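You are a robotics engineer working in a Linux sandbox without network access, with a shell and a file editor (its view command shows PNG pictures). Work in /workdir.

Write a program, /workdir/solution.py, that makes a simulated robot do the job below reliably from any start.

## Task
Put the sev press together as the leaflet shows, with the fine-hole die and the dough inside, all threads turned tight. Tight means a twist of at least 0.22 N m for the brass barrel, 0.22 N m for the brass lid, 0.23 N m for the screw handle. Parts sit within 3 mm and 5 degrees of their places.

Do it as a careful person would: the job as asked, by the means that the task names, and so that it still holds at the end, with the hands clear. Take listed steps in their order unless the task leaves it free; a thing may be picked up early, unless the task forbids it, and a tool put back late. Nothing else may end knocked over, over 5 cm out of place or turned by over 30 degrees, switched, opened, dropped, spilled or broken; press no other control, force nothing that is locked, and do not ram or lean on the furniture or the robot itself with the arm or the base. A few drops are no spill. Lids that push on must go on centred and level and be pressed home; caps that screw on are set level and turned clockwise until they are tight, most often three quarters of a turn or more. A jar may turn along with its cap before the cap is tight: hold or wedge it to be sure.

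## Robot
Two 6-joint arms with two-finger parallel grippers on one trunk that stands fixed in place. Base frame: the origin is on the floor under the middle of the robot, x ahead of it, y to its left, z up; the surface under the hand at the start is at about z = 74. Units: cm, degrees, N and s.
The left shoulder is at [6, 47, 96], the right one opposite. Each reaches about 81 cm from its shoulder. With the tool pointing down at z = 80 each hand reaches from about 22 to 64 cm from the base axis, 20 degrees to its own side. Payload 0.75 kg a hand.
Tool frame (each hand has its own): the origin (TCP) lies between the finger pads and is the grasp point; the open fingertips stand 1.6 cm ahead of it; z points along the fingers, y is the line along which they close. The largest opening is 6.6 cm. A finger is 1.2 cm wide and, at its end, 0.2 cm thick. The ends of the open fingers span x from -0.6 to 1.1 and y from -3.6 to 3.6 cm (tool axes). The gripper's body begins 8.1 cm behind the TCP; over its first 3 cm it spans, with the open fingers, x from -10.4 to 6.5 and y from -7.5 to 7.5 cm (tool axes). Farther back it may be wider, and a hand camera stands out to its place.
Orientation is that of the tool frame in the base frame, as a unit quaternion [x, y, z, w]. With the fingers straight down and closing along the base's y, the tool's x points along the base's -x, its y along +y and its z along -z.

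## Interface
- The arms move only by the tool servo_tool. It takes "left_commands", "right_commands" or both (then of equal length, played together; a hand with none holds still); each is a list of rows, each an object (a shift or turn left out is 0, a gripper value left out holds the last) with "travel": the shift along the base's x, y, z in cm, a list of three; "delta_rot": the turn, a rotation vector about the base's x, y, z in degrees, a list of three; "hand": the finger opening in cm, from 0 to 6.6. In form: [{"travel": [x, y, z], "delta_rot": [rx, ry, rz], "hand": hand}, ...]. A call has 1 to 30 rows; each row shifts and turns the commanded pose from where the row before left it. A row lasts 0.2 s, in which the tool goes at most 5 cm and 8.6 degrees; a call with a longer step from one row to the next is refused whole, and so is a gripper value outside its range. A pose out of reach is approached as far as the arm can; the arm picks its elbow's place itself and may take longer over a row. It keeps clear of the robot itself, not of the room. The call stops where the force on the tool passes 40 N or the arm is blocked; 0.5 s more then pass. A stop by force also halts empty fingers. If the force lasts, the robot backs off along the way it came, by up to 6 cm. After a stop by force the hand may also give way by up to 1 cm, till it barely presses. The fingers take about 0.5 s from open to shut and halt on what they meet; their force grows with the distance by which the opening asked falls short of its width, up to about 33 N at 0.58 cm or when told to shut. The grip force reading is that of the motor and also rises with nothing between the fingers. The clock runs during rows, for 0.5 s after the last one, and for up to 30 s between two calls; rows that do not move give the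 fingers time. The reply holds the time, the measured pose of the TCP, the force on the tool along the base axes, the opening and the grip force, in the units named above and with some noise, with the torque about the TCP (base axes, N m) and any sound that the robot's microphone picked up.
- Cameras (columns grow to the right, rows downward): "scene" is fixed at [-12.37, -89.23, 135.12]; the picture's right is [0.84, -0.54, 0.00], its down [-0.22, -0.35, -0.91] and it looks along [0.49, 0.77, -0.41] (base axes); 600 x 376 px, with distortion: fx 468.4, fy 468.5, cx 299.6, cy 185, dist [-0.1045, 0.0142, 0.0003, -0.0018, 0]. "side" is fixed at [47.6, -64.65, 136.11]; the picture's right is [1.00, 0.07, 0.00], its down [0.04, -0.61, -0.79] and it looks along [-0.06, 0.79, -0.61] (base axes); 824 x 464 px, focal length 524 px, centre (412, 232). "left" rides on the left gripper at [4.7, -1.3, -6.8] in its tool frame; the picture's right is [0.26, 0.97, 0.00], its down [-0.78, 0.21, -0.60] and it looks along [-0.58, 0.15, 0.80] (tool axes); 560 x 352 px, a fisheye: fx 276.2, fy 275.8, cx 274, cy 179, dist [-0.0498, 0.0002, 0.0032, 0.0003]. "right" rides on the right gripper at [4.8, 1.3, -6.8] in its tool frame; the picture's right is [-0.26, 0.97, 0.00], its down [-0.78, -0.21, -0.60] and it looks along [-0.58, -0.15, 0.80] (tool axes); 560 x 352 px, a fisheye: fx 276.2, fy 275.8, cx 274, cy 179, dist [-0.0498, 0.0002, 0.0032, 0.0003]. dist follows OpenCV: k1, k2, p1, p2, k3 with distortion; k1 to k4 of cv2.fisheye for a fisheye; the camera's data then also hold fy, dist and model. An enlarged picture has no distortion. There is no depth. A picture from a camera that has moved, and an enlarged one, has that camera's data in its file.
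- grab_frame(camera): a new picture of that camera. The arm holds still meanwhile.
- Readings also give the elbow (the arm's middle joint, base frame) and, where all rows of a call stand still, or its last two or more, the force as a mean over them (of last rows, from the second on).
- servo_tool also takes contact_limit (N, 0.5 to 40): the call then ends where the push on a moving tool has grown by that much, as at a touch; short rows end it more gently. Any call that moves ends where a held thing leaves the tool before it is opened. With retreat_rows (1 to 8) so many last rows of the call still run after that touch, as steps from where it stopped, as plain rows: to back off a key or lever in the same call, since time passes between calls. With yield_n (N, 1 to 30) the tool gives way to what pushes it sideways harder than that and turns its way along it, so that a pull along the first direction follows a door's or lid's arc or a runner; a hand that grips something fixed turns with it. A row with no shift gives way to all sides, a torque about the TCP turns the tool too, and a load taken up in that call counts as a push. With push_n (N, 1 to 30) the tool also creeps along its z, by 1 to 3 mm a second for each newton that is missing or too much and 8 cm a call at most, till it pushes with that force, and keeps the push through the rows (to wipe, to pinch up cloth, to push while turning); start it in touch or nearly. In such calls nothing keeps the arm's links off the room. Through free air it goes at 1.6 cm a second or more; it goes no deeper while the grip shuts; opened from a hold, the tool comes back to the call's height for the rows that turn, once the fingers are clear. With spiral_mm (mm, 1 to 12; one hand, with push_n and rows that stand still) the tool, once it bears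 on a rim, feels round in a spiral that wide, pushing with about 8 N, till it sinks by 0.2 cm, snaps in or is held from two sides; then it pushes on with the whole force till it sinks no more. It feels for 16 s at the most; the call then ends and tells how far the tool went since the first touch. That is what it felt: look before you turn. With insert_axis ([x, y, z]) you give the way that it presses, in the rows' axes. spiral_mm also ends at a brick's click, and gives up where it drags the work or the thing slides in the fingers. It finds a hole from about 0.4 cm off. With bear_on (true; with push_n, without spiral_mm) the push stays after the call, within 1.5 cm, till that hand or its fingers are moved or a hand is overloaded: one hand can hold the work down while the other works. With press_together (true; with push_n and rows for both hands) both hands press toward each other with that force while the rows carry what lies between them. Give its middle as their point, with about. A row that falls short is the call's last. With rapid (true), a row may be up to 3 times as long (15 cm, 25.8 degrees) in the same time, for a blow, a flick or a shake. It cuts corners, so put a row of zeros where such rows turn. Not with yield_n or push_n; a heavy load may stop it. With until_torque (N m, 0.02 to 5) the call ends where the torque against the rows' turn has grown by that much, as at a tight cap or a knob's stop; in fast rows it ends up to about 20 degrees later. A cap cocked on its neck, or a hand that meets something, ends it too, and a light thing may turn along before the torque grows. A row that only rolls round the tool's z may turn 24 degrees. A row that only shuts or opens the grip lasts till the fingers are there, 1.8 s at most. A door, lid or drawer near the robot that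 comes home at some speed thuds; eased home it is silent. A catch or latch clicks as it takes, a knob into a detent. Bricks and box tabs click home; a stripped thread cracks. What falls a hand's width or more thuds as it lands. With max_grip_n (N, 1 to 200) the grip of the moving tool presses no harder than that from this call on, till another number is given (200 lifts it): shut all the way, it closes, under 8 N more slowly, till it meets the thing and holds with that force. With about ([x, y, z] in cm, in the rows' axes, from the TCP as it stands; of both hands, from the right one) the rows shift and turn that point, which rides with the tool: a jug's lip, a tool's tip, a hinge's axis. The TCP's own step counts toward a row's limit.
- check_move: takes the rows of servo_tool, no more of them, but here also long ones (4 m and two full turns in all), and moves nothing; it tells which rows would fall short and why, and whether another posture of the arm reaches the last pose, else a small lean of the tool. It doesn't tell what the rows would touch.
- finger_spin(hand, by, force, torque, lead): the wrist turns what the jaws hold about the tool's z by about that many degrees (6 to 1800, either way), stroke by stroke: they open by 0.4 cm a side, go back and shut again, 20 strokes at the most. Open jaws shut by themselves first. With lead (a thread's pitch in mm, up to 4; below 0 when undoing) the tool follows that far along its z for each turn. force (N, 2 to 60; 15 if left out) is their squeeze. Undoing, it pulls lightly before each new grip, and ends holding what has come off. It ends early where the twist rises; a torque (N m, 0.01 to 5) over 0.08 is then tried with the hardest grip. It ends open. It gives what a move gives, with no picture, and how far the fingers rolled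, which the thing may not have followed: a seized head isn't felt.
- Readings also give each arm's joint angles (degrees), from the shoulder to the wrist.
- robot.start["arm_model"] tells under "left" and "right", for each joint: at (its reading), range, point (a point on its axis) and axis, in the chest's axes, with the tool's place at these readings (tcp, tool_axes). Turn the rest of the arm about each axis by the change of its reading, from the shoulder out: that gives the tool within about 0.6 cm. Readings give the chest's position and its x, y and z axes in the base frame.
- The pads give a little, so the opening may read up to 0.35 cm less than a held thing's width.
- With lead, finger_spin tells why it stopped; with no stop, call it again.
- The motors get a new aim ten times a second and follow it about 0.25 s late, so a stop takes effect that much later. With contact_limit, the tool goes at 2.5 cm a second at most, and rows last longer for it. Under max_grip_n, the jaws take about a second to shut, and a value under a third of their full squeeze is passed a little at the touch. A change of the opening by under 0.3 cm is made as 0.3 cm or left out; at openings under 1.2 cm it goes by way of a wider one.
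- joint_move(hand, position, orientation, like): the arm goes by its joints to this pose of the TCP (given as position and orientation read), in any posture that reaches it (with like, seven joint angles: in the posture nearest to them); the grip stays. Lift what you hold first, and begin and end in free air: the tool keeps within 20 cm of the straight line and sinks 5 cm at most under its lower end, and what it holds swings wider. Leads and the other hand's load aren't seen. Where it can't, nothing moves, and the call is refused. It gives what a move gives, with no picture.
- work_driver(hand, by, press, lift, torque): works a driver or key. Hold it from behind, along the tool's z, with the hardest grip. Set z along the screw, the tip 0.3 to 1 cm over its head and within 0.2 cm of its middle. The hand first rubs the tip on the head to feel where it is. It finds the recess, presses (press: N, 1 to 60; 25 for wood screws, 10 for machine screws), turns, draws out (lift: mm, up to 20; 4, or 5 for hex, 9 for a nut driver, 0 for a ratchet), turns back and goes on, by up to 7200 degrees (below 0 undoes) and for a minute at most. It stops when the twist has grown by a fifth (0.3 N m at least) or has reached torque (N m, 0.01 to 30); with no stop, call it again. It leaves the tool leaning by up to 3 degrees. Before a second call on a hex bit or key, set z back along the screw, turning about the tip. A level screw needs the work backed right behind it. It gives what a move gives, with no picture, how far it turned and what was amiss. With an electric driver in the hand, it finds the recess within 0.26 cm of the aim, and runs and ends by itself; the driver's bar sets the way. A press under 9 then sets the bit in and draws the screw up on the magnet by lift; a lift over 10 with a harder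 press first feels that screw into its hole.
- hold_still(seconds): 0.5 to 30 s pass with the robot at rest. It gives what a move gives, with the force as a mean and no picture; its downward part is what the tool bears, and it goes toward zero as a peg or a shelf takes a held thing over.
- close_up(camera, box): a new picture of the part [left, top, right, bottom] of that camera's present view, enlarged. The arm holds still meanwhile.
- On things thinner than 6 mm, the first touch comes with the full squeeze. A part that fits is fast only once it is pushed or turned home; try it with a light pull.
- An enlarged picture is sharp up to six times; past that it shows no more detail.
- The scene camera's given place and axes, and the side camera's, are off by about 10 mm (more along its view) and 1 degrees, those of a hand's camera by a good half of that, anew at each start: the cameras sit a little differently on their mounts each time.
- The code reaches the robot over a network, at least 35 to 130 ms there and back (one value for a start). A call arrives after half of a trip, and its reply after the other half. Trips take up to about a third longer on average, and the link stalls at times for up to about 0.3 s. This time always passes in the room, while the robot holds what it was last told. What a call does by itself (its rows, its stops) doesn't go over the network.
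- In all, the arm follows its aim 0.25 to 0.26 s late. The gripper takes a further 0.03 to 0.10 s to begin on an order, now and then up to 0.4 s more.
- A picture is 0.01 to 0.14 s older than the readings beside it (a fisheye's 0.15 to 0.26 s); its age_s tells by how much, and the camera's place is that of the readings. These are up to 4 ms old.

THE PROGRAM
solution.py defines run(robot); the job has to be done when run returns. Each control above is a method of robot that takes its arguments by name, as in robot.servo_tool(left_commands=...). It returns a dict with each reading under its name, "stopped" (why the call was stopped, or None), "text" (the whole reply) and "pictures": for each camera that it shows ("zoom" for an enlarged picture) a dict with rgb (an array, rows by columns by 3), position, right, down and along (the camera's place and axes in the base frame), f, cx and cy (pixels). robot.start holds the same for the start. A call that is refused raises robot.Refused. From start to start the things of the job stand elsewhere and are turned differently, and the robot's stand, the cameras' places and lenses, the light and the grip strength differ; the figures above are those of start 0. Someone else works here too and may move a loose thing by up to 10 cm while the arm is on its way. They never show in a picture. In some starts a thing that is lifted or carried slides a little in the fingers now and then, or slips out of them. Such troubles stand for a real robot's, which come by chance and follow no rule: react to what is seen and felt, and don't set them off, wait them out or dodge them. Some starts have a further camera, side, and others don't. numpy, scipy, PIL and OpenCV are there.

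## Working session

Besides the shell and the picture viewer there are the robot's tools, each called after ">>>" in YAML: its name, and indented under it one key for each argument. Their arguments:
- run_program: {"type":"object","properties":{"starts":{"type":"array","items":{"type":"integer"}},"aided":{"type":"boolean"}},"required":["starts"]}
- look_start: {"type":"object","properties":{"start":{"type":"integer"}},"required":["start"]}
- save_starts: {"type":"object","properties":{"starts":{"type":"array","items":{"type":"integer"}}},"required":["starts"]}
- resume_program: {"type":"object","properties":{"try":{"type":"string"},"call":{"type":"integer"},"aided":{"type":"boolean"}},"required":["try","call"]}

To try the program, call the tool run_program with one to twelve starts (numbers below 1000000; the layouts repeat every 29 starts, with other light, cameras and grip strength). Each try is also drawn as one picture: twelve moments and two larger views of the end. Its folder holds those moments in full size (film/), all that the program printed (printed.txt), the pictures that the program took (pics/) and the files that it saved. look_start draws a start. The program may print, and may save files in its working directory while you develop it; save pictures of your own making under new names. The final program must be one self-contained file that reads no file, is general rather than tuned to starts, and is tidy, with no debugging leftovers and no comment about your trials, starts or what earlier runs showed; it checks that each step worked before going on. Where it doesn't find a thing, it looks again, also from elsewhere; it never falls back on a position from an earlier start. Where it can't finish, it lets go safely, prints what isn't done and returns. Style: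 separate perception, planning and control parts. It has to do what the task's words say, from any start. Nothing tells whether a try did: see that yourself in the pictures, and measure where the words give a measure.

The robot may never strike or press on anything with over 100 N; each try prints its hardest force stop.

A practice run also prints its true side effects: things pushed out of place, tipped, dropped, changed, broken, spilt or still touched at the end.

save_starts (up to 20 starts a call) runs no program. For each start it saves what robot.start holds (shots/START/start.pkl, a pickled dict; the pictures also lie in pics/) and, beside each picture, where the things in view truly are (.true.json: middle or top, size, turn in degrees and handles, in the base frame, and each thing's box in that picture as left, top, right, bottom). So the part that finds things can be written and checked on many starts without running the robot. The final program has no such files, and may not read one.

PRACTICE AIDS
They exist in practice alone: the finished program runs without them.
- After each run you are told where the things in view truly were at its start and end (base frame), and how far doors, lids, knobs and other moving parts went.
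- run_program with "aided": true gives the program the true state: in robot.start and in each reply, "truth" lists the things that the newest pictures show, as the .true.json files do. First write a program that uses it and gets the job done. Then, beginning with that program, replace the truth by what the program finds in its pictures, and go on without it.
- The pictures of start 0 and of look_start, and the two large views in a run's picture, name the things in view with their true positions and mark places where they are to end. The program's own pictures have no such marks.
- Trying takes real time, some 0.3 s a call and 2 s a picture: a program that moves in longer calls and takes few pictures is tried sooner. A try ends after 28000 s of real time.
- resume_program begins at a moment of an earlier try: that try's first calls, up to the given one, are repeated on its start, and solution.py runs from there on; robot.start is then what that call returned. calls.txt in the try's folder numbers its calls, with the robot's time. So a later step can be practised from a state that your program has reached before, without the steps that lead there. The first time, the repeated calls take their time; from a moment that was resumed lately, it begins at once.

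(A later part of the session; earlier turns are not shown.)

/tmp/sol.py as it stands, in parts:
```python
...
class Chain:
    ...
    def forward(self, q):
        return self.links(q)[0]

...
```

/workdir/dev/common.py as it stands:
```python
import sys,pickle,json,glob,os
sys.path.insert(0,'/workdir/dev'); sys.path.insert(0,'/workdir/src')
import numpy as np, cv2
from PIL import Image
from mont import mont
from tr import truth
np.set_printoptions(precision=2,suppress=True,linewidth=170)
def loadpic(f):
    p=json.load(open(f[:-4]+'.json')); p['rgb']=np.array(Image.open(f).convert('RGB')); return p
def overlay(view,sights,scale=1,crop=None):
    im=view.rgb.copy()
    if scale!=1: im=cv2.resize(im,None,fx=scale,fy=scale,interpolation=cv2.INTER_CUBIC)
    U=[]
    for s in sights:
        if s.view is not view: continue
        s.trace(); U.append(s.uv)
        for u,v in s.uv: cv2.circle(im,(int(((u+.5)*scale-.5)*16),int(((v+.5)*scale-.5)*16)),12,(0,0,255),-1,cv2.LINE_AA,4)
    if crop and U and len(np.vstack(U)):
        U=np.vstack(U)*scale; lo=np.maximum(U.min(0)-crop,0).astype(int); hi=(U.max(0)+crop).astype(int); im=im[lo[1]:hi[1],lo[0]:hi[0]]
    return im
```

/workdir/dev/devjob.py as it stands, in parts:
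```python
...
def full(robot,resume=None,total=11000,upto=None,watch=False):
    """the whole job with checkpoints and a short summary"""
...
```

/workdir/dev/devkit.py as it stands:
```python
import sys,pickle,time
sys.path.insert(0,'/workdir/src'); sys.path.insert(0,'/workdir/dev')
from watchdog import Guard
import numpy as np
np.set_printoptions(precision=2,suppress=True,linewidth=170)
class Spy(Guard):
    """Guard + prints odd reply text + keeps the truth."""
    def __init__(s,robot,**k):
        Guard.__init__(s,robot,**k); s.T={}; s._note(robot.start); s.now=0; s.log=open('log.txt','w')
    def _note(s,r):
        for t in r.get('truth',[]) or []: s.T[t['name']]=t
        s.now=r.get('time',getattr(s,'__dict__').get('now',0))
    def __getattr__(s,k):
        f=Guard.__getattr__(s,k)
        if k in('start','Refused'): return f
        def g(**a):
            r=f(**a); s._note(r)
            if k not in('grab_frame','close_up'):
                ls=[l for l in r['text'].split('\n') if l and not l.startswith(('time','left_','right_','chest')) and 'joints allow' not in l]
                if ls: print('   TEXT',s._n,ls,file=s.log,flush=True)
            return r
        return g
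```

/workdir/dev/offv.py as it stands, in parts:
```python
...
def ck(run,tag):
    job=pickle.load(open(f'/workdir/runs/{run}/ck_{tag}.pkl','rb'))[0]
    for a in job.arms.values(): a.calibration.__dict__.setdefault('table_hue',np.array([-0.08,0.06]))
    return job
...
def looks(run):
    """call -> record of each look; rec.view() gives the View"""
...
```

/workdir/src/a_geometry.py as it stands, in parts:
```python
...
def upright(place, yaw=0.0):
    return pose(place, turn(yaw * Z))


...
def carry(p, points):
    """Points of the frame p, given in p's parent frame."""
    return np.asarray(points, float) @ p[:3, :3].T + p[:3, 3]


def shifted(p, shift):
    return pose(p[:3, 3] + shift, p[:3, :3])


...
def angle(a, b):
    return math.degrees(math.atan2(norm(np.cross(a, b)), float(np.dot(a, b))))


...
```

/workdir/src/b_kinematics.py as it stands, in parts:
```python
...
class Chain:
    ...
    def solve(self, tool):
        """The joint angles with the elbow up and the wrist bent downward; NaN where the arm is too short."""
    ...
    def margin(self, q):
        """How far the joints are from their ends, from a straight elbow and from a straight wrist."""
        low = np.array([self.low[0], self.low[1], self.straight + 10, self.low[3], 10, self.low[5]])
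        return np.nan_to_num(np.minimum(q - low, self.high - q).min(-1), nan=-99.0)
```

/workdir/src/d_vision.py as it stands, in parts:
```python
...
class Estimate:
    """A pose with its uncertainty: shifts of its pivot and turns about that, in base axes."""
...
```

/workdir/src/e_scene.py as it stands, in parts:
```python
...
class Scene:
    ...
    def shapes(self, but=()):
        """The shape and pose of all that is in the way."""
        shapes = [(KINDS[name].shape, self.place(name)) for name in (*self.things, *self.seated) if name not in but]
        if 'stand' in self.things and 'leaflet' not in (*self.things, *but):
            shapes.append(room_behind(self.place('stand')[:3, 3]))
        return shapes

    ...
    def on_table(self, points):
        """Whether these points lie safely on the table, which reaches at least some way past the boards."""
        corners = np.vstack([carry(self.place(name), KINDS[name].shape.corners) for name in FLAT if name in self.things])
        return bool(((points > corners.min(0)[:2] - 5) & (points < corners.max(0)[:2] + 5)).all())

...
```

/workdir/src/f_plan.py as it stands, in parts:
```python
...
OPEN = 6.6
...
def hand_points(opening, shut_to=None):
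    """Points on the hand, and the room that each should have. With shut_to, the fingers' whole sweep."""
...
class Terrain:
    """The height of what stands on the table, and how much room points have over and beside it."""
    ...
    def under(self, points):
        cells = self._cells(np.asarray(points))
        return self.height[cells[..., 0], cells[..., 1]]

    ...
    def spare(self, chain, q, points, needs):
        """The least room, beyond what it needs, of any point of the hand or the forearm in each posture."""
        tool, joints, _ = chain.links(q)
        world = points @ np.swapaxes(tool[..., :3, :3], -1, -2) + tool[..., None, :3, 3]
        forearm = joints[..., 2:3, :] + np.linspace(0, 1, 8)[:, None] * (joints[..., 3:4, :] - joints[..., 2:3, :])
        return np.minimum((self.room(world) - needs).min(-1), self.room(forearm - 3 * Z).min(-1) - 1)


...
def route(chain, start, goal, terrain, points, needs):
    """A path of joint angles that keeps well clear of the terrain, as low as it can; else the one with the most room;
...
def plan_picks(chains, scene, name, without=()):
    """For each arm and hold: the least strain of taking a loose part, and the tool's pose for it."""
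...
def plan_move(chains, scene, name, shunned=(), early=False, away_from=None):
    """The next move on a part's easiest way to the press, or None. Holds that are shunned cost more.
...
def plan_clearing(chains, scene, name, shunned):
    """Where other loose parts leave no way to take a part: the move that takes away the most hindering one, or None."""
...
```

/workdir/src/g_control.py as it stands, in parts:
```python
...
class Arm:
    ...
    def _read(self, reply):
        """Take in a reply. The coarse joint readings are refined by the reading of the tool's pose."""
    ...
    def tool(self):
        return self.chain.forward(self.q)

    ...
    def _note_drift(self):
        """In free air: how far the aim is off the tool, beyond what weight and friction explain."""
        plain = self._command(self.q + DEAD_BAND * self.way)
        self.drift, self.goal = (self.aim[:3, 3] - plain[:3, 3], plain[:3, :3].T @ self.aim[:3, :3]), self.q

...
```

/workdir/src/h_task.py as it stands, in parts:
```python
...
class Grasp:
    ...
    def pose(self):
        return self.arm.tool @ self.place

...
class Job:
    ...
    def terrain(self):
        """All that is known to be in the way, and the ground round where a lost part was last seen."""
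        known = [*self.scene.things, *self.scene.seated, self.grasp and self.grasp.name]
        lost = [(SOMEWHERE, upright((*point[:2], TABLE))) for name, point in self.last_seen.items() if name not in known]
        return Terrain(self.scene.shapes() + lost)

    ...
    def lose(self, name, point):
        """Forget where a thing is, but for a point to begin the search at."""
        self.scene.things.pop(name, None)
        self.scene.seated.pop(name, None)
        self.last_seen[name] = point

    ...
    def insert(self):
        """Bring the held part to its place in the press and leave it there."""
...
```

```bash
cd /workdir/dev; cat > mc.py <<'E'
"""random drop places: how often is there no plan? mc.py seed seconds"""
from offv import *
import time,collections,copy
rng=np.random.default_rng(int(sys.argv[1])); t0=time.time(); C=collections.Counter(); bad=[]
runs=[os.path.basename(os.path.dirname(f)) for f in glob.glob('/workdir/runs/0[34][0289]_*/ck_handle.pkl') if os.path.basename(os.path.dirname(f))[:3] in('038','039','040','042')]
for i in range(5000):
    if time.time()-t0>float(sys.argv[2]): break
    run=runs[rng.integers(len(runs))]; name=list(PARTS)[rng.integers(8)]
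    job=ck(run,name); sc=job.scene
    if name not in sc.things: continue
    K=KINDS[name]; T=Terrain(sc.shapes([name])); a,b=sc.place(name)[:2,3],sc.place('stand')[:2,3]
    for _ in range(200):
        p=a+(b-a)*rng.uniform(0,1)+rng.normal(size=2)*4
        place=upright((*p,0),rng.uniform(0,360))@K.rests[rng.integers(len(K.rests))][0]
        o=carry(place,K.shape.skin)[:,:2]; g=T.under(np.vstack([o,(o+p)/2]))
        if g.max()<TABLE+1.3 and sc.on_table(o): break
    else: continue
    sc.things[name]=Estimate(shifted(place,np.percentile(g,80)*Z))
    m=plan_move(job.chains,sc,name); r='ok'
    if m is None:
        r='clear' if plan_clearing(job.chains,sc,name,{n:[] for n in PARTS}) else 'none'
        if r=='none':
            why=[o for o in ('leaflet','stand','star die','die board','barrel board') if np.isfinite(plan_picks(job.chains,sc,name,[o,*(sc.seated if o=='stand' else ())])[0].min())]
            print(run,name,'rel',p-b,'tilt',round(angle(place[:3,2],Z)),'pick',plan_picks(job.chains,sc,name)[0].min().round(1),why,flush=True); bad.append((name,sc,job.chains))
    C[name,r]+=1
print(sorted(C.items())); pickle.dump(bad,open(f'/tmp/bad{sys.argv[1]}.pkl','wb'))
E
(timeout 560 python mc.py 1 420 > /tmp/mc1.txt 2>&1 &) ; timeout 560 python mc.py 2 420 > /tmp/mc2.txt 2>&1; sleep 15; cat /tmp/mc1.txt /tmp/mc2.txt | cut -c1-700
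```

```text
042_start86 barrel rel [ -1.39 -11.92] tilt 93 pick inf ['stand']
039_start27 dough rel [  2.22 -12.47] tilt 90 pick inf ['leaflet', 'stand', 'barrel board']
042_start79 piston rel [ 8.14 -2.07] tilt 0 pick inf ['stand']
040_start10 handle rel [  4.15 -12.36] tilt 83 pick inf ['stand']
039_start26 lid rel [10.34 -1.96] tilt 0 pick inf []
039_start27 handle rel [ 9.28 -5.99] tilt 90 pick inf ['stand']
039_start13 yoke rel [13.73  1.62] tilt 0 pick inf []
042_start81 dough rel [ 8.18 -3.1 ] tilt 0 pick inf ['stand']
039_start26 handle rel [ -5.05 -11.04] tilt 83 pick inf ['stand', 'barrel board']
039_start15 dough rel [ 3.41 -9.93] tilt 0 pick inf ['stand']
040_start26 yoke rel [5.41 8.11] tilt 0 pick inf ['stand']
038_start1 die rel [5.36 7.45] tilt 0 pick inf ['stand']
042_start81 handle rel [ 9.29 -5.57] tilt 90 pick inf ['stand']
039_start26 yoke rel [5.64 9.73] tilt 0 pick inf ['stand']
039_start15 barrel rel [ -3.48 -11.17] tilt 93 pick inf ['stand']
[(('barrel', 'clear'), 2), (('barrel', 'none'), 2), (('barrel', 'ok'), 102), (('die', 'none'), 1), (('die', 'ok'), 84), (('dish', 'ok'), 116), (('dough', 'clear'), 1), (('dough', 'none'), 3), (('dough', 'ok'), 112), (('handle', 'none'), 4), (('handle', 'ok'), 100), (('lid', 'none'), 1), (('lid', 'ok'), 93), (('piston', 'none'), 1), (('piston', 'ok'), 106), (('yoke', 'none'), 3), (('yoke', 'ok'), 113)]
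038_start12 dough rel [-7.26 -4.74] tilt 90 pick inf ['stand']
039_start13 barrel rel [ 9.88 -5.22] tilt 93 pick inf []
039_start15 dough rel [ 4.25 -8.29] tilt 0 pick inf ['stand']
042_start81 dough rel [ 9.49 -2.96] tilt 90 pick inf ['stand']
040_start5 dough rel [ 8.36 -1.47] tilt 0 pick inf ['stand']
042_start104 dough rel [ 7.94 -2.11] tilt 0 pick inf ['stand']
040_start5 die rel [6.69 6.06] tilt 0 pick inf ['stand']
040_start26 lid rel [ 6.4  -6.41] tilt 0 pick inf ['stand']
042_start79 yoke rel [7.15 6.32] tilt 0 pick inf ['stand']
040_start26 yoke rel [5.31 9.5 ] tilt 0 pick inf ['stand']
039_start15 dough rel [  4.05 -11.32] tilt 90 pick inf ['stand']
042_start79 yoke rel [8.67 7.91] tilt 0 pick inf ['stand']
039_start20 handle rel [ 6.55 -7.87] tilt 90 pick inf ['stand']
040_start10 dough rel [ 5.27 -6.69] tilt 90 pick inf ['stand']
042_start82 handle rel [-9.6  -2.21] tilt 90 pick inf ['stand']
[(('barrel', 'clear'), 2), (('barrel', 'none'), 1), (('barrel', 'ok'), 91), (('die', 'none'), 1), (('die', 'ok'), 105), (('dish', 'ok'), 118), (('dough', 'none'), 7), (('dough', 'ok'), 106), (('handle', 'none'), 2), (('handle', 'ok'), 121), (('lid', 'none'), 1), (('lid', 'ok'), 117), (('piston', 'ok'), 91), (('yoke', 'none'), 3), (('yoke', 'ok'), 131)]
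```

```bash
cd /workdir; cat > solution.py <<'E'
import sys
sys.path.insert(0,"/workdir/dev")
import devjob
from devjob import *
_load=devjob.load
def load(robot,run,tag):
    job=_load(robot,run,tag)
    for a in job.arms.values():
        a._read(robot.start); a.aim=a.chain.forward(a.reading); a.way=np.zeros(6); a._note_drift()
    job.active=None; job.lose('barrel',np.array([56,-26,75.])); robot._n=296
    return job
devjob.load=load
def run(robot): full(robot,resume=('046_start143','barrel'),watch=True)
E
tail -n 2 runs/046_start143/calls.txt
```

```text
295 506.9 s grab_frame
296 511.4 s servo_tool
```

>>> resume_program:
  try: "046_start143"
  call: 296
  aided: true

```text
start 143: the program ran to its end; ended at 1393 s after 552 calls; force stops 0; side effects: press lid is still touched; picture: runs/047_start143/film.png
truly, at the start (base frame, cm): press stand middle [44.0, -2.2, 77.2], turned -91.0 degrees; catch dish middle [42.1, 27.1, 76.3], turned -93.0 degrees; brass yoke middle [59.3, 31.1, 75.9], turned -73.0 degrees; fine-hole die middle [30.9, 4.7, 74.7], turned -16.0 degrees; dough roll middle [50.2, -20.7, 77.8], turned 69.0 degrees; brass piston middle [42.0, -22.1, 76.7], turned -91.0 degrees; brass barrel middle [57.5, -38.2, 77.0], turned -69.0 degrees; brass lid middle [41.0, -31.6, 77.0], turned -91.0 degrees; screw handle middle [31.7, -13.6, 75.2], turned 110.0 degrees; star die middle [30.4, 20.3, 75.7], turned -93.0 degrees; barrel board middle [42.4, -27.1, 76.1], turned -91.0 degrees; die board middle [42.4, 23.6, 74.5], turned -93.0 degrees; leaflet middle [70.6, -2.6, 87.3], turned -91.0 degrees
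truly, at the end (base frame, cm): press stand middle [44.0, -2.2, 77.2], turned -92.0 degrees; catch dish middle [44.1, -2.2, 76.5], turned 133.0 degrees; brass yoke middle [43.9, -2.2, 79.7], turned -92.0 degrees; fine-hole die middle [43.7, -2.2, 81.1], turned -29.0 degrees; dough roll middle [43.3, -2.2, 83.3], turned -73.0 degrees; brass piston middle [43.0, -2.1, 87.8], turned 67.0 degrees; brass barrel middle [43.5, -2.2, 84.0], turned -28.0 degrees; brass lid middle [42.9, -2.1, 89.3], turned 162.0 degrees; screw handle middle [31.7, -13.6, 75.2], turned 110.0 degrees; barrel board middle [42.3, -27.1, 76.1], turned -91.0 degrees; leaflet middle [70.6, -2.6, 87.3], turned -91.0 degrees; star die middle [30.4, 20.3, 75.7], turned -93.0 degrees; die board middle [42.4, 23.6, 74.5], turned -93.0 degrees
521 Trying again: the dough left the fingers.
831 Trying again: the right arm was stopped on its way.
846 Giving up: the press was not found again.
848 Not done: handle.
```

View /workdir/runs/047_start143/film.png

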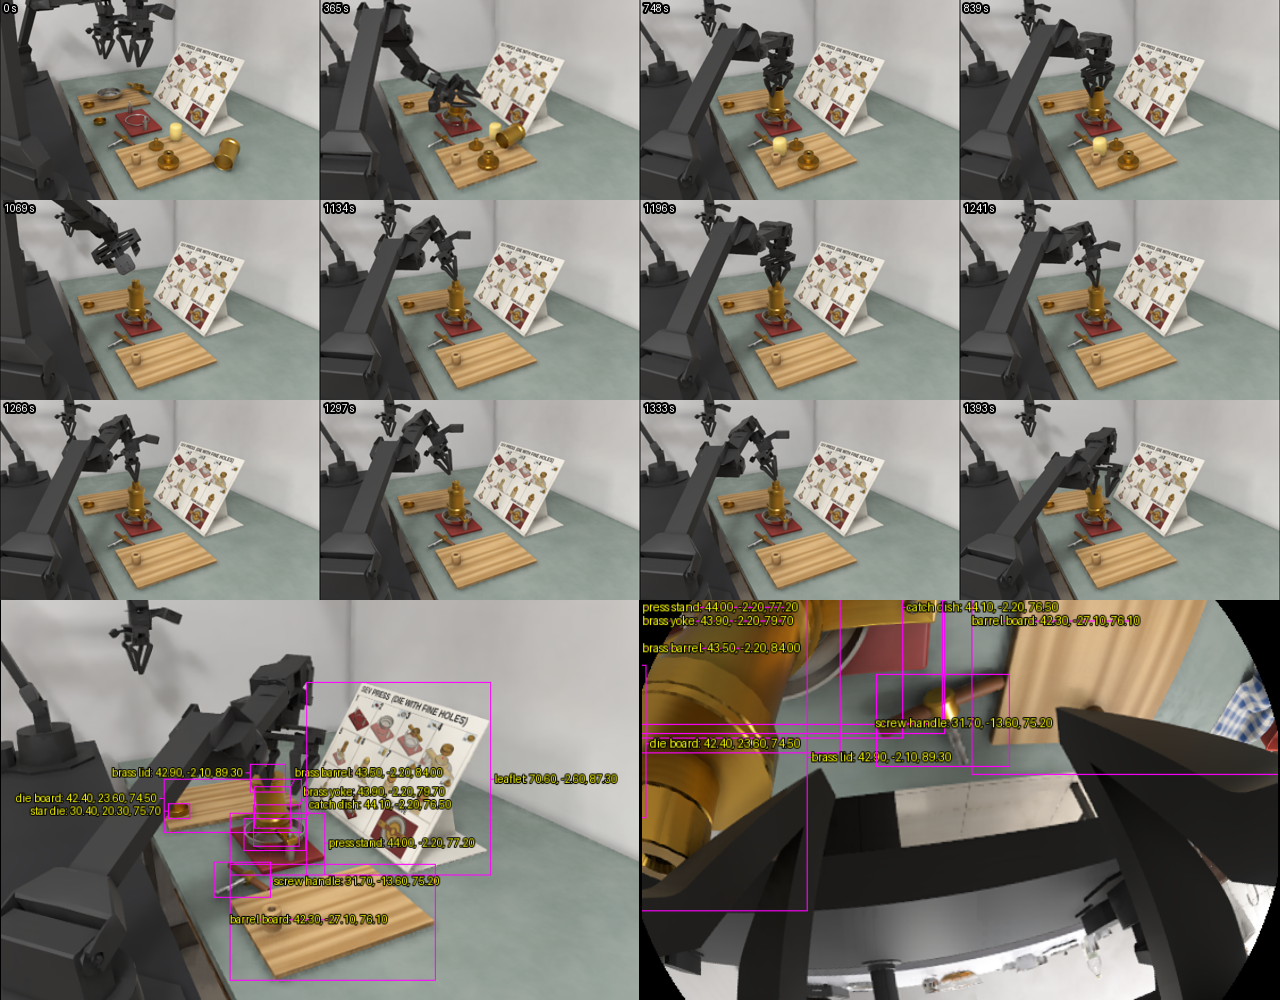

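```bash
cd /workdir; python dev/sl.py 047_start143 lid | cut -c1-260; tail -n 32 runs/047_start143/log.txt | sed 's/  */ /g' | cut -c1-290; tail -n 45 runs/047_start143/calls.txt | awk '{printf "%s:%s:%s ", $1,$2,substr($4,1,1)}'; sed -n '/def travel/,/def spot_stand/p' src/h_task.py
```

```text
CK lid call 619 t 1015.4
619 move what=lid side=right tilt=12 hop=False cost=0.59 623c0.66 e[0.03 0.07 -0.03] t0/0 625c0.64 e[0.02 0.09 -0.02] t0/0 g2.94 631h0.59 637h0.58 p0.64 e[-0.16 -0.11 0.1] t0/1 642h0.57 p0.62 e[-0.09 -0.13 -0.01] t1/2 648h0.62 p0.61 e[-0.22 -0.16 -0.13] t0/1 l
662 insp (0.5, 0.53) off[0. 0. 0.] lean0.00 e[0. 0. -0.02] t0/0
662 S r-24 140+-0.00: (0.54 dz-0.02) g2.94 116 22
681 S r-24 150+0.00: (0.57 dz0.02) g2.94 117 31
700 S r-24 150+0.00: (0.56 dz0.06) g2.94 116 32
716 S r-12 140+0.00: (0.56 dz-0.) g2.92 139
728 S r-12 140+-0.00: (0.57 dz0.04) g2.94 139
740 S r-12 140+-0.00: !reach (0.55 dz-0.02) g2.94 139
754 S r-12 130+0.00: (0.51 dz0.03) g2.94 129
766 S r-24 150+0.00: (0.56 dz-0.03) g2.92 105* 43
783 S r-24 150+-0.00: (0.56 dz0.03) g2.97 16* 53 80 !reach
803 S r-24 150+-0.00: (0.58 dz0.03) g2.97 117 32
826 tight turns=3.96 stops=0
829 insp (0.47, 0.47) off[0. 0. 0.] lean0.00 e[0. -0. 0.03] t0/0
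783 stroke side=right tilt=-24 arc=150 lead=-0.00 turns=3.14 STAND 44.0 -2.2 -91.0 0 q=[ 60.48 59.07 15.95 -26.43 103.38 82.76] aimoff=[-0.23 -0.08 -0.31] tcp=[41.99 -0.96 96.07] drift=[-0.15 0.03 -0.47]
787 screwed score=0.56 lid at [-0.03 -0.01 15.23] tilt 0.1 | err [-0.03 -0.01 0.03] truetilt 0
790 gripped opening=2.97 width=2.94 STAND 44.0 -2.2 -91.0 0 q=[ 41.87 48.53 45.79 23.86 81.5 -81.18] aimoff=[-0.24 -0.15 -0.73] tcp=[43.79 -2.39 90.91] drift=[ 0.04 -0.3 -1.61]
 TEXT 793 ['stopped in row 6 (right hand): the torque grew by the amount asked; the commanded pose is now the measured one']
793 twist arc=118.12 went=16.27 stop=True M=[ 0. -0.12 -0.09] F=[-5.8 -5. -3.4] z=15.85 STAND 44.0 -2.2 -92.0 0 q=[ 42.85 42.15 57.89 21.7 69.56 -67.06] aimoff=[0. 0. 0.] tcp=[43.74 -2.53 90.68] drift=[0. 0. 0.]
796 twist arc=54.00 went=52.71 stop=False M=[0.09 0.02 0.19] F=[ 1.9 1.9 -3.3] z=16.04 STAND 44.0 -2.2 -92.0 0 q=[50.21 33.83 72.31 -1.41 50.96 -0.87] aimoff=[-0.07 0.03 0.87] tcp=[43.55 -2.49 90.87] drift=[0. 0. 0.]
799 twist arc=81.03 went=79.52 stop=False M=[ 0.02 0.03 -0.04] F=[-1.3 -2.4 -2. ] z=16.44 STAND 44.0 -2.2 -92.0 0 q=[ 58.44 58.18 26.79 -25. 96.21 83.42] aimoff=[ 0.03 -0.16 0.02] tcp=[43.45 -2.02 91.27] drift=[0. 0. 0.]
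 TEXT 801 ['right hand out of reach, approached as far as the arm can: row 1 (row 1: the arm is stretched; short by 0.8 cm and 1.0 degrees)']
803 stroke side=right tilt=-24 arc=150 lead=-0.00 turns=3.55 STAND 44.0 -2.2 -92.0 0 q=[ 58.55 63.24 11.9 -26.49 104.26 79.07] aimoff=[-0.17 -0.09 1.68] tcp=[43.69 -1.89 93.88] drift=[-0. -0.09 -0.18]
807 screwed score=0.58 lid at [-0.02 -0.01 15.23] tilt 0.1 | err [-0.02 -0.01 0.03] truetilt 0
816 gripped opening=2.97 width=2.94 STAND 44.0 -2.2 -92.0 0 q=[ 41.89 49.32 43.43 23.29 83.28 -81.6 ] aimoff=[-0.15 0.22 0.35] tcp=[43.97 -2.4 91.29] drift=[ 0. -0.08 -0.88]
819 twist arc=118.12 went=116.57 stop=False M=[0.29 0.1 0.17] F=[-4.8 -6.1 0. ] z=15.64 STAND 44.0 -2.2 -92.0 0 q=[ 56.36 41.27 59.7 -20.18 67.31 56.95] aimoff=[ 0.2 -0.08 0.24] tcp=[43.4 -2.24 90.47] drift=[ 0. -0.08 -0.88]
822 twist arc=33.43 went=31.60 stop=False M=[ 0.22 -0.04 0.06] F=[-5.7 -7.6 -0.1] z=15.67 STAND 44.0 -2.2 -92.0 0 q=[ 57.89 54.75 34.4 -22.92 90.7 83.79] aimoff=[ 0.17 -0.23 0.28] tcp=[43.38 -2.04 90.5 ] drift=[ 0. -0.08 -0.88]
826 tight turns=3.96 stops=0
829 inspect score=(0.47, 0.47) off=[0. 0. 0.] lean=0.00 lid at [ 0. -0. 15.23] tilt 0.0 | err [ 0. -0. 0.03] truetilt 0
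CK handle call 829 t 1370.3
829 move what=handle side=right tilt=66 hop=False cost=4.21
 TEXT 831 ['stops so far: 1', 'stopped in row 26 (right hand): the arm was blocked (hand on something outside); the commanded pose is now the measured one']
831 PRINT Trying again: the right arm was stopped on its way.
 TEXT 832 ['right hand out of reach, approached as far as the arm can: row 1 (row 1: joint 2, 3, 5 at its end (1 is at the shoulder); short by 1.5 cm and 1.0 degrees)', 'stops so far: 1']
 TEXT 833 ['stops so far: 1']
 TEXT 834 ['right hand out of reach, approached as far as the arm can: row 1 (row 1: joint 2, 3, 5 at its end (1 is at the shoulder); short by 0.8 cm and 1.0 degrees)', 'stops so far: 1']
 TEXT 835 ['right hand out of reach, approached as far as the arm can: row 1 (row 1: joint 2, 3, 5 at its end (1 is at the shoulder); short by 1.6 cm and 2.0 degrees)', 'stops so far: 1']
 TEXT 837 ['right hand out of reach, approached as far as the arm can: row 1 (row 1: joint 2, 3, 5 at its end (1 is at the shoulder); short by 1.7 cm and 2.0 degrees)', 'stops so far: 1']
 TEXT 839 ['right hand out of reach, approached as far as the arm can: row 1 (row 1: joint 2, 3, 5 at its end (1 is at the shoulder); short by 2.6 cm and 3.0 degrees)', 'stops so far: 1']
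 TEXT 841 ['right hand out of reach, approached as far as the arm can: row 1 (row 1: joint 2, 3, 5 at its end (1 is at the shoulder); short by 1.6 cm and 2.0 degrees)', 'stops so far: 1']
 TEXT 843 ['right hand out of reach, approached as far as the arm can: row 1 (row 1: joint 2, 3, 5 at its end (1 is at the shoulder); short by 1.7 cm and 2.0 degrees)', 'stops so far: 1']
 TEXT 845 ['right hand out of reach, approached as far as the arm can: row 1 (row 1: joint 2, 3, 5 at its end (1 is at the shoulder); short by 2.6 cm and 3.0 degrees)', 'stops so far: 1']
846 PRINT Giving up: the press was not found again.
 TEXT 847 ['right hand out of reach, approached as far as the arm can: row 1 (row 1: joint 2, 3, 5 at its end (1 is at the shoulder); short by 1.6 cm and 2.0 degrees)', 'stops so far: 1']
 TEXT 848 ['right hand out of reach, approached as far as the arm can: row 1 (row 1: joint 2, 3, 5 at its end (1 is at the shoulder); short by 2.1 cm and 8.0 degrees)', 'stops so far: 1']
848 PRINT Not done: handle.
804:1332.6:g 805:1336.3:s 806:1339.8:s 807:1339.9:g 808:1341.7:s 809:1342.5:s 810:1343.3:s 811:1344.1:s 812:1344.8:s 813:1345.6:s 814:1346.4:s 815:1347.2:s 816:1348.1:s 817:1348.2:g 818:1349.1:s 819:1357.3:s 820:1357.3:g 821:1358.1:s 822:1361.1:s 823:1361.2:g 824:1362.0:s 825:1363.3:s 826:1365.1:s 827:1366.1:s 828:1370.3:s 829:1370.4:g 830:1376.2:s 831:1382.5:s 832:1383.2:s 833:1384.0:s 834:1384.8:s 835:1385.6:s 836:1385.7:g 837:1386.6:s 838:1386.6:g 839:1387.5:s 840:1387.6:g 841:1388.8:s 842:1388.8:g 843:1389.7:s 844:1389.8:g 845:1390.6:s 846:1390.7:g 847:1391.9:s 848:1392.6:s     def travel(self, arm, q, terrain):
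        """Take an arm to a posture, over all that is in the way. The other arm makes room first."""
        if self.active not in (None, arm):
            self.park(self.active, terrain)
        self.active = arm
        outline = self.grasp.outline() if self.grasp else hand_points(OPEN)
        if not np.isfinite(q).all():
            raise Mishap(f'the {arm.side} arm does not reach there')
        path = route(arm.chain, arm.q, q, terrain, *outline)
        if path is None and (arm.rise(3) if self.grasp else arm.glide(arm.tool @ pose(-4 * Z), 0.3)):
            self.note('backed off')  # DEV
            path = route(arm.chain, arm.q, q, terrain, *outline)
        if path is None:
            self.note('no way', dump=(arm.chain, arm.q, q, terrain.height, outline))  # DEV
            raise Mishap(f'the {arm.side} arm found no way')
        arrived = arm.follow(path, 0.7 if self.grasp else 1.0)
        if self.grasp:
            self.grasp.confirm()
        if not arrived:
            raise Mishap(f'the {arm.side} arm was stopped on its way')

    def carry_over(self, place, height, terrain):
        """Take the held part to this height over a place."""
        arm = self.grasp.arm
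        self.travel(arm, arm.chain.solve(self.grasp.tool_for(shifted(place, height * Z))), terrain)

    def park(self, arm, terrain):
        self.active = arm
        self.travel(arm, arm.chain.solve(pose((30, 47 * SIDES[arm.side], 104), DOWN)), terrain)
        self.active = None

    def view_of(self, arm, target, distance, terrain, lean=15, aside=0, roll=None):
        """Look at a point from about this direction; gives the view, or None if the arm can't."""
        q, eyes = viewpoints(arm.calibration, target, distance, terrain, *hand_points(OPEN))
        if not len(q):
            return None
        out = unit((target - arm.chain.shoulder) * [1, 1, 0])
        ray = turn(lean * np.cross(out, Z) + aside * SIDES[arm.side] * out) @ -Z
        off = np.degrees(np.arccos(np.clip(unit(target - eyes[:, :3, 3]) @ ray, -1, 1)))
        cost = off / 15 + np.abs(q[:, 5] - (arm.q[5] if roll is None else roll)) / 30
        if arm.opening < OPEN - 0.3:
            arm.grip(OPEN)
        try:
            self.travel(arm, q[cost.argmin()], terrain)
        except Mishap:
            return None
        return arm.look()

    # ---------------------------------------------------------------------------- looking

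    def spot_stand(self, terrain):
```

```bash
cd /workdir; sed -n '/^def straight/,/^class Hold/p' src/f_plan.py; sed -n '/^def hand_points/,/^class Terrain/p' src/f_plan.py; sed -n '/^class Chain/,$p' src/b_kinematics.py; cd dev; timeout 300 python - <<'E'
from offv import *
job=ck('047_start143','handle'); arm=job.arms['right']; sc=job.scene; T=job.terrain()
m=plan_move(job.chains,sc,'handle'); q=arm.chain.solve(m.tool@pose(-5*Z)); print(m.side,m.hold.tilt,m.tool[:3,3],m.tool[:3,2],q)
P=hand_points(OPEN); path=route(arm.chain,arm.q,q,T,*P); print(len(path),arm.calibration.offset)
for p in path[::max(1,len(path)//25)]:
    t=arm.chain.forward(p); print(p,t[:3,3],t[:3,2],T.spare(arm.chain,p,*P).round(2),arm.chain.margin(p).round(1))
L=looks('047_start143')
for c in sorted(L)[-7:]: qq=L[c].reading+L[c].off[:6]; print(c,qq,arm.chain.forward(qq)[:3,3],T.spare(arm.chain,qq,*P))
E
```

```text
def straight(chain, start, goal):
    """The joint angles along a straight move between two poses, or None if it leaves the arm's range."""
    shift, spin = goal[:3, 3] - start[:3, 3], turn_vector(goal @ inverse(start))
    shares = np.linspace(0, 1, int(max(norm(shift) / 0.7, norm(spin) / 3)) + 2)[1:]
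    path = chain.solve(np.array([pose(start[:3, 3] + s * shift, turn(s * spin) @ start[:3, :3]) for s in shares]))
    sound = chain.margin(path).min() > -6 and (len(path) < 2 or np.abs(np.diff(path, axis=0)).max() < 60)
    return path if sound else None


def route(chain, start, goal, terrain, points, needs):
    """A path of joint angles that keeps well clear of the terrain, as low as it can; else the one with the most room;
    None if none is clear."""
    def raised(q, by):
        tool = chain.forward(q)
        wrist = chain.links(q - by * np.eye(6)[1])[1][3]
        lifted = chain.solve(pose(wrist + chain.hand * tool[:3, 2], tool[:3, :3]))
        return lifted if chain.margin(lifted) > -4 and np.abs(lifted - q).max() < 70 else q - by * np.eye(6)[1]

    ends = terrain.spare(chain, np.array([start, goal]), points, needs)
    best, least = None, np.inf
    for first, last in sorted(itertools.product((0, 4, 8, 14, 22, 32), repeat=2), key=sum):
        marks = [start, raised(start, first), raised(goal, last), goal]
        path = np.vstack([np.linspace(a, b, int(np.abs(b - a).max() / 1.5) + 2)[1:] for a, b in zip(marks, marks[1:])])
        spare = terrain.spare(chain, path, points, needs)
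        away = np.array([np.abs(path - end).max(1) for end in (start, goal)])
        wanted, needed = (np.minimum((away * gain + ends[:, None] - 0.3).min(0), most) for gain, most in ((0.12, 1.2), (0.02, 0.3)))
        lack = np.maximum(wanted - spare, 0).sum()
        if lack == 0:
            return path
        if lack < least - 0.3 and (spare >= needed).all():
            best, least = path, lack
    return best


def viewpoints(calibration, target, distance, terrain, points, needs):
    """Postures in which the hand camera sees the target from above, with the camera's poses."""
    chain = calibration.chain
    back = inverse(calibration.mount)
    tools = []
    for lean, around in [(0, 0)] + [(lean, a) for lean in (15, 30, 45, 58) for a in range(0, 360, 30)]:
        ray = turn(lean * heading(around)) @ -Z
        axes = turn(swing(FREE_SIGHT, ray))
        tools += [pose(target - distance * ray, turn(roll * ray) @ axes) @ back for roll in range(0, 360, 30)]
    q = chain.solve(np.array(tools))
    q = q[chain.margin(q) > 8]
    q = q[terrain.spare(chain, q, points, needs) > 1.5]
    return q, chain.forward(q) @ calibration.mount


class Hold:
def hand_points(opening, shut_to=None):
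    """Points on the hand, and the room that each should have. With shut_to, the fingers' whole sweep."""
    fingers = []
    for z in (1.6, 1.1, 0.5, -0.2, -1.0, -2.0, -3.5, -5.0, -6.5):
        left, right, thick = finger_section(z)
        inner = (opening if shut_to is None else shut_to) / 2
        for y in np.linspace(inner, opening / 2 + thick, 2 if shut_to is None else 3):
            fingers += [(x, side * y, z) for x in np.linspace(left, right, 3 if z > 0 else 5) for side in (-1, 1)]
    points = np.vstack([fingers, HAND_BODY])
    return points, np.interp(points[:, 2], (-8, -2, 1.6), (1.0, 0.45, 0.2))


class Terrain:
class Chain:
    """An arm that stands straight up at zero: a swivel, two hinges and a ball wrist."""

    def __init__(self, start, side):
        model = start['arm_model'][side]
        points = np.array(model['point'])[JOINTS]
        self.low, self.high = (np.array(model['range'])[JOINTS] + [5, -5]).T
        self.sense = np.sign(model['axis'][0][2])
        self.shoulder = np.array(start['chest position']) + points[1]
        at = np.array(model['at'])[JOINTS]
        self.upper = (points[2] - points[1]) @ _about(2, self.sense * at[0]) @ _about(1, at[1]) * [1, 0, 1]
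        self.fore = norm(points[4] - points[2])
        self.hand = norm(model['tcp'] - points[4])
        self.straight = math.degrees(math.atan2(self.upper[0], self.upper[2]))

    def links(self, q):
        """The tool's pose, and a point and the axis of each joint."""
        q = np.asarray(q, float)
        swivel = _about(2, self.sense * q[..., 0])
        upper = swivel @ _about(1, q[..., 1])
        fore = upper @ _about(1, q[..., 2])
        fork = fore @ _about(2, self.sense * q[..., 3])
        axes = fork @ _about(1, q[..., 4]) @ _about(2, self.sense * q[..., 5])
        elbow = self.shoulder + upper @ self.upper
        wrist = elbow + self.fore * fore[..., 2]
        tool = np.zeros(q.shape[:-1] + (4, 4))
        tool[..., :3, :3], tool[..., :3, 3], tool[..., 3, 3] = axes, wrist + self.hand * axes[..., 2], 1
        shoulder = np.broadcast_to(self.shoulder, elbow.shape)
        return (tool, np.stack([shoulder, shoulder, elbow, wrist, wrist, wrist], -2),
                np.stack([self.sense * swivel[..., 2], swivel[..., 1], swivel[..., 1], self.sense * fore[..., 2],
                          fork[..., 1], self.sense * axes[..., 2]], -2))

    def forward(self, q):
        return self.links(q)[0]

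    def jacobian(self, q, point):
        """The shift (cm) of a point that rides on the tool, and its turn (degrees), per degree of each joint."""
        _, points, axes = self.links(q)
        return np.vstack([np.radians(np.cross(axes, point - points)).T, axes.T])

    def solve(self, tool):
        """The joint angles with the elbow up and the wrist bent downward; NaN where the arm is too short."""
        wrist = tool[..., :3, 3] - self.hand * tool[..., :3, 2] - self.shoulder
        swivel = np.degrees(np.arctan2(wrist[..., 1], wrist[..., 0]))
        out, up, upper = np.hypot(wrist[..., 0], wrist[..., 1]), wrist[..., 2], norm(self.upper)
        cosine = (out ** 2 + up ** 2 - upper ** 2 - self.fore ** 2) / (2 * upper * self.fore)
        bend = np.arccos(np.where(np.abs(cosine) <= 1, cosine, np.nan))
        lean = np.degrees(np.arctan2(out, up) - np.arctan2(self.fore * np.sin(bend), upper + self.fore * np.cos(bend)))
        fore = _about(2, swivel) @ _about(1, lean + np.degrees(bend))
        rest = np.swapaxes(fore, -1, -2) @ tool[..., :3, :3]
        fork = np.degrees(np.arctan2(rest[..., 1, 2], rest[..., 0, 2]))
        pitch = np.degrees(np.arctan2(np.hypot(rest[..., 0, 2], rest[..., 1, 2]), rest[..., 2, 2]))
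        roll = np.degrees(np.arctan2(rest[..., 2, 1], -rest[..., 2, 0]))
        return np.stack([self.sense * swivel, lean - self.straight, np.degrees(bend) + self.straight,
                         self.sense * fork, pitch, self.sense * roll], -1)

    def margin(self, q):
        """How far the joints are from their ends, from a straight elbow and from a straight wrist."""
        low = np.array([self.low[0], self.low[1], self.straight + 10, self.low[3], 10, self.low[5]])
        return np.nan_to_num(np.minimum(q - low, self.high - q).min(-1), nan=-99.0)
right 66 [ 31.36 -13.91  76.37] [-0.4  -0.03 -0.92] [  43.77   39.32   83.28   15.15   76.39 -163.75]
210 [ 0.45  0.31 -0.4  -1.39  0.62  0.93  0.5   0.14  1.39  0.15  0.04  0.02]
[ 38.6   58.66   2.36  25.18 107.83 126.83] [ 46.22  -4.52 103.04] [-0.14  0.41 -0.9 ] 2.0 -18.9
[ 38.6   52.81  14.18  24.57 102.4  124.26] [ 46.33  -4.41 103.11] [-0.14  0.41 -0.9 ] 2.0 -7.0
[ 38.68  48.87  22.54  24.04  98.78 118.17] [ 46.08  -4.59 102.75] [-0.14  0.4  -0.9 ] 2.0 1.3
[ 38.9   48.12  25.14  23.64  98.15 106.2 ] [ 45.79  -4.69 102.08] [-0.15  0.39 -0.91] 2.0 3.9
[39.12 47.37 27.74 23.25 97.52 94.23] [ 45.47  -4.82 101.4 ] [-0.16  0.37 -0.91] 2.0 6.5
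[39.34 46.62 30.34 22.85 96.9  82.26] [ 45.12  -4.97 100.71] [-0.18  0.35 -0.92] 2.0 9.1
[39.55 45.87 32.93 22.46 96.27 70.28] [ 44.74  -5.15 100.02] [-0.19  0.34 -0.92] 2.0 11.7
[39.77 45.12 35.53 22.06 95.64 58.31] [44.34 -5.36 99.33] [-0.2   0.32 -0.93] 2.0 14.3
[39.99 44.37 38.13 21.67 95.02 46.34] [43.91 -5.6  98.64] [-0.21  0.3  -0.93] 2.0 16.9
[40.21 43.62 40.73 21.27 94.39 34.37] [43.45 -5.87 97.95] [-0.22  0.29 -0.93] 2.0 19.5
[40.42 42.87 43.33 20.88 93.76 22.4 ] [42.97 -6.16 97.26] [-0.23  0.27 -0.93] 2.0 22.1
[40.64 42.11 45.93 20.48 93.13 10.43] [42.46 -6.49 96.58] [-0.24  0.25 -0.94] 2.0 22.9
[40.86 41.36 48.53 20.09 92.51 -1.54] [41.93 -6.84 95.9 ] [-0.26  0.23 -0.94] 2.0 23.6
[ 41.07  40.61  51.13  19.69  91.88 -13.51] [41.37 -7.23 95.22] [-0.27  0.21 -0.94] 2.0 24.4
[ 41.29  39.86  53.72  19.29  91.25 -25.48] [40.79 -7.64 94.55] [-0.28  0.19 -0.94] 2.0 25.1
[ 41.51  39.11  56.32  18.9   90.62 -37.45] [40.19 -8.08 93.89] [-0.29  0.18 -0.94] 2.0 25.9
[ 41.73  38.36  58.92  18.5   90.   -49.42] [39.56 -8.56 93.24] [-0.3   0.16 -0.94] 1.81 26.6
[ 41.94  37.61  61.52  18.11  89.37 -61.4 ] [38.91 -9.06 92.6 ] [-0.31  0.14 -0.94] 1.72 27.4
[ 42.16  36.86  64.12  17.71  88.74 -73.37] [38.24 -9.59 91.96] [-0.32  0.12 -0.94] 1.55 28.1
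[ 42.38  36.11  66.72  17.32  88.11 -85.34] [ 37.55 -10.15  91.34] [-0.33  0.1  -0.94] 1.55 28.9
[ 42.6   35.36  69.32  16.92  87.49 -97.31] [ 36.83 -10.74  90.73] [-0.34  0.08 -0.94] 1.53 29.6
[  42.81   34.61   71.91   16.53   86.86 -109.28] [ 36.1  -11.36  90.14] [-0.35  0.06 -0.93] 2.0 30.4
[  43.03   33.86   74.51   16.13   86.23 -121.25] [ 35.35 -12.01  89.56] [-0.36  0.04 -0.93] 2.0 31.1
[  43.25   33.11   77.11   15.74   85.6  -133.22] [ 34.58 -12.69  89.  ] [-0.37  0.02 -0.93] 2.0 31.9
[  43.47   32.36   79.71   15.34   84.98 -145.19] [ 33.79 -13.39  88.45] [-0.38 -0.   -0.92] 2.0 24.8
[  43.68   31.61   82.31   14.94   84.35 -157.16] [ 32.98 -14.12  87.92] [-0.39 -0.02 -0.92] 2.0 12.8
[  43.77   37.99   83.28   15.09   77.67 -163.4 ] [ 33.28 -13.82  82.09] [-0.4  -0.03 -0.92] 2.0 6.6
829 [ 38.6   59.39   0.89  25.26 108.5  127.15] [ 46.18  -4.56 103.01] 2.0
836 [  45.1    71.78    0.88    3.01  127.48 -150.87] [42.18 -9.5  89.93] -0.45
838 [  45.1    71.78    0.88    3.01  127.48 -150.87] [42.18 -9.5  89.93] -0.45
840 [  45.1    71.78    0.88    3.01  127.48 -150.87] [42.18 -9.5  89.93] -0.45
842 [  45.1    71.73    0.99    3.01  127.44 -150.87] [42.18 -9.5  89.93] -0.45
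844 [  45.11   71.73    0.99    2.96  127.44 -150.88] [42.18 -9.5  89.93] -0.45
846 [  45.11   71.73    0.99    2.96  127.44 -150.88] [42.18 -9.5  89.93] -0.45
```

```bash
cd /workdir/dev; timeout 500 python - <<'E'
from offv import *
for d in sorted(glob.glob('/workdir/runs/03[789]_*')+glob.glob('/workdir/runs/04[0267]_*')):
    run=d.split('/')[-1]; R=[]
    try:
        with open(d+'/looks.pkl','rb') as F:
            for _ in range(5000):
                try: r=pickle.load(F); R.append((r['call'],r['reading'][2]))
                except EOFError: break
    except Exception as e: continue
    t=open(d+'/log.txt').read()
    print(run[:3]+'/'+run[9:],f"min{min(q for c,q in R):.0f} <16:{sum(q<16 for c,q in R)} str:{t.count('is stretched')} end:{t.count('at its end')}",end=' | ')
job=ck('047_start143','handle'); c=job.chains['right']; print(c.low,c.high,c.straight)
E
grep -n "^JOINTS" ../src/*.py; cd ..; cat > solution.py <<'E'
import sys
sys.path.insert(0,"/workdir/dev")
from devjob import *
def run(robot):
    robot=Spy(robot); job=load(robot,'047_start143','handle'); a=job.arms['right']
    def show(tag,r): print(tag,r['right_joint angles'],r['right_position'],r['time'],r.get('stopped'),[l for l in r['text'].split('\n') if l and not l.startswith(('time','left_','right_','chest'))])
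    print(a.reading)
    q=a.chain.solve(a.chain.forward(a.reading)); q=q+np.array([0,-8,12,0,-4,0]); goal=a.chain.forward(q); print(q,goal[:3,3])
    r=robot.joint_move(hand='right',position=goal[:3,3].tolist(),orientation=Rotation.from_matrix(goal[:3,:3]).as_quat().tolist(),like=np.insert(q,2,0).tolist()); show('jm',r)
    r=robot.servo_tool(right_commands=[{}]*2); show('still',r)
    for i in range(3):
        r=robot.servo_tool(right_commands=[{'travel':[0,0,1]}]*3+[{}]); show('up',r)
        r=robot.servo_tool(right_commands=[{'travel':[1,1,0]}]*2+[{}]); show('out',r)
        r=robot.servo_tool(right_commands=[{'travel':[-1,-1,-1]}]*3+[{}]); show('in',r)
E
```

```text
037/0 min28 <16:0 str:0 end:0 | 037/14 min16 <16:0 str:1 end:0 | 037/2 min14 <16:3 str:0 end:0 | 037/25 min17 <16:0 str:1 end:0 | 037/8 min31 <16:0 str:0 end:0 | 037/9 min17 <16:0 str:0 end:0 | 038/1 min23 <16:0 str:0 end:0 | 038/11 min35 <16:0 str:0 end:0 | 038/12 min17 <16:0 str:0 end:1 | 038/3 min40 <16:0 str:0 end:0 | 038/7 min24 <16:0 str:0 end:0 | 038/8 min27 <16:0 str:0 end:0 | 039/13 min19 <16:0 str:0 end:0 | 039/15 min18 <16:0 str:0 end:0 | 039/16 min35 <16:0 str:0 end:0 | 039/20 min42 <16:0 str:0 end:0 | 039/21 min12 <16:1 str:2 end:0 | 039/26 min24 <16:0 str:0 end:0 | 039/27 min21 <16:0 str:0 end:0 | 039/3 min13 <16:1 str:1 end:0 | 040/10 min23 <16:0 str:0 end:0 | 040/21 min44 <16:0 str:0 end:0 | 040/26 min26 <16:0 str:0 end:0 | 040/4 min11 <16:1 str:1 end:1 | 040/5 min13 <16:1 str:0 end:0 | 040/6 min29 <16:0 str:0 end:0 | 042/104 min33 <16:0 str:0 end:0 | 042/66 min28 <16:0 str:0 end:0 | 042/78 min32 <16:0 str:0 end:0 | 042/79 min12 <16:3 str:1 end:1 | 042/80 min37 <16:0 str:0 end:0 | 042/81 min13 <16:2 str:1 end:0 | 042/82 min39 <16:0 str:0 end:0 | 042/86 min14 <16:1 str:0 end:0 | 046/117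 min19 <16:0 str:0 end:0 | 046/143 min30 <16:0 str:0 end:0 | 046/149 min17 <16:0 str:2 end:1 | 047/143 min1 <16:8 str:3 end:10 | [-170.  -99.    7. -170. -100. -170.] [170.  65. 173. 170. 121. 170.] 11.226277360131784
../src/b_kinematics.py:7:JOINTS = [0, 1, 3, 4, 5, 6]
```

>>> resume_program:
  try: "047_start143"
  call: 829
  aided: true

```text
start 143: the program ran to its end; ended at 1317 s after 11 calls; force stops 0; side effects: none; picture: runs/048_start143/film.png
truly, at the start (base frame, cm): press stand middle [44.0, -2.2, 77.2], turned -91.0 degrees; catch dish middle [42.1, 27.1, 76.3], turned -93.0 degrees; brass yoke middle [59.3, 31.1, 75.9], turned -73.0 degrees; fine-hole die middle [30.9, 4.7, 74.7], turned -16.0 degrees; dough roll middle [50.2, -20.7, 77.8], turned 69.0 degrees; brass piston middle [42.0, -22.1, 76.7], turned -91.0 degrees; brass barrel middle [57.5, -38.2, 77.0], turned -69.0 degrees; brass lid middle [41.0, -31.6, 77.0], turned -91.0 degrees; screw handle middle [31.7, -13.6, 75.2], turned 110.0 degrees; star die middle [30.4, 20.3, 75.7], turned -93.0 degrees; barrel board middle [42.4, -27.1, 76.1], turned -91.0 degrees; die board middle [42.4, 23.6, 74.5], turned -93.0 degrees; leaflet middle [70.6, -2.6, 87.3], turned -91.0 degrees
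truly, at the end (base frame, cm): press stand middle [44.0, -2.2, 77.2], turned -91.0 degrees; catch dish middle [44.1, -2.2, 76.5], turned 133.0 degrees; brass yoke middle [44.0, -2.2, 79.6], turned -91.0 degrees; fine-hole die middle [44.0, -2.2, 81.0], turned -31.0 degrees; dough roll middle [40.7, -14.0, 76.1], turned -77.0 degrees; brass piston middle [42.0, -22.1, 76.7], turned -91.0 degrees; brass barrel middle [44.0, -2.2, 83.9], turned -28.0 degrees; brass lid middle [41.0, -31.6, 77.0], turned -91.0 degrees; screw handle middle [31.3, -13.7, 75.2], turned 112.0 degrees; barrel board middle [42.3, -27.1, 76.1], turned -91.0 degrees; leaflet middle [70.6, -2.6, 87.3], turned -91.0 degrees; star die middle [30.4, 20.3, 75.7], turned -93.0 degrees; die board middle [42.4, 23.6, 74.5], turned -93.0 degrees
[ 38.15  59.08   1.29  26.65 107.89 126.22]
[ 38.15  41.24  33.16  25.59  94.88 121.69] [ 44.98  -5.43 104.96]
jm [38.2, 41.2, 0.0, 35.2, 25.2, 94.4, 122.1] [44.89, -5.63, 103.8] 1305.0 None []
still [38.2, 41.2, 0.0, 35.1, 25.3, 94.4, 122.1] [44.9, -5.61, 103.84] 1305.9 None ["right joints allow a turn about the tool's z of: [50.0, -290.0]"]
up [38.2, 49.1, 0.0, 14.8, 26.1, 105.5, 126.8] [45.03, -5.55, 106.45] 1307.1 None ['right hand out of reach, approached as far as the arm can: row 3 (row 3: the arm is stretched; short by 0.5 cm and 0.0 degrees)', "right joints allow a turn about the tool's z of: [50.0, -300.0]"]
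out [38.2, 49.1, 0.0, 14.7, 26.1, 105.6, 126.8] [45.03, -5.56, 106.44] 1307.9 None ['right hand out of reach, approached as far as the arm can: row 1 (row 1: the arm is stretched; short by 1.4 cm and 0.0 degrees)', "right joints allow a turn about the tool's z of: [50.0, -300.0]"]
in [38.0, 29.2, 0.0, 58.7, 25.5, 84.9, 116.9] [41.9, -8.09, 102.54] 1309.3 None ["right joints allow a turn about the tool's z of: [50.0, -290.0]"]
up [37.9, 29.0, 0.0, 52.6, 25.4, 90.4, 118.7] [41.75, -8.34, 105.84] 1310.6 None ["right joints allow a turn about the tool's z of: [50.0, -290.0]"]
out [37.9, 38.4, 0.0, 35.5, 25.4, 96.7, 122.3] [44.08, -6.61, 106.3] 1311.8 None ["right joints allow a turn about the tool's z of: [50.0, -290.0]"]
in [37.7, 25.6, 0.0, 64.3, 25.5, 83.1, 115.6] [40.95, -9.21, 102.62] 1313.2 None ["right joints allow a turn about the tool's z of: [60.0, -290.0]"]
up [37.7, 25.4, 0.0, 58.7, 25.4, 88.3, 117.6] [40.72, -9.3, 105.69] 1314.5 None ["right joints allow a turn about the tool's z of: [50.0, -290.0]"]
out [37.7, 32.8, 0.0, 45.2, 25.4, 93.0, 120.3] [42.94, -7.61, 106.39] 1315.8 None ["right joints allow a turn about the tool's z of: [50.0, -290.0]"]
in [37.5, 22.2, 0.0, 69.5, 25.6, 81.5, 114.7] [39.89, -10.21, 102.68] 1317.2 None ["right joints allow a turn about the tool's z of: [60.0, -290.0]"]
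```

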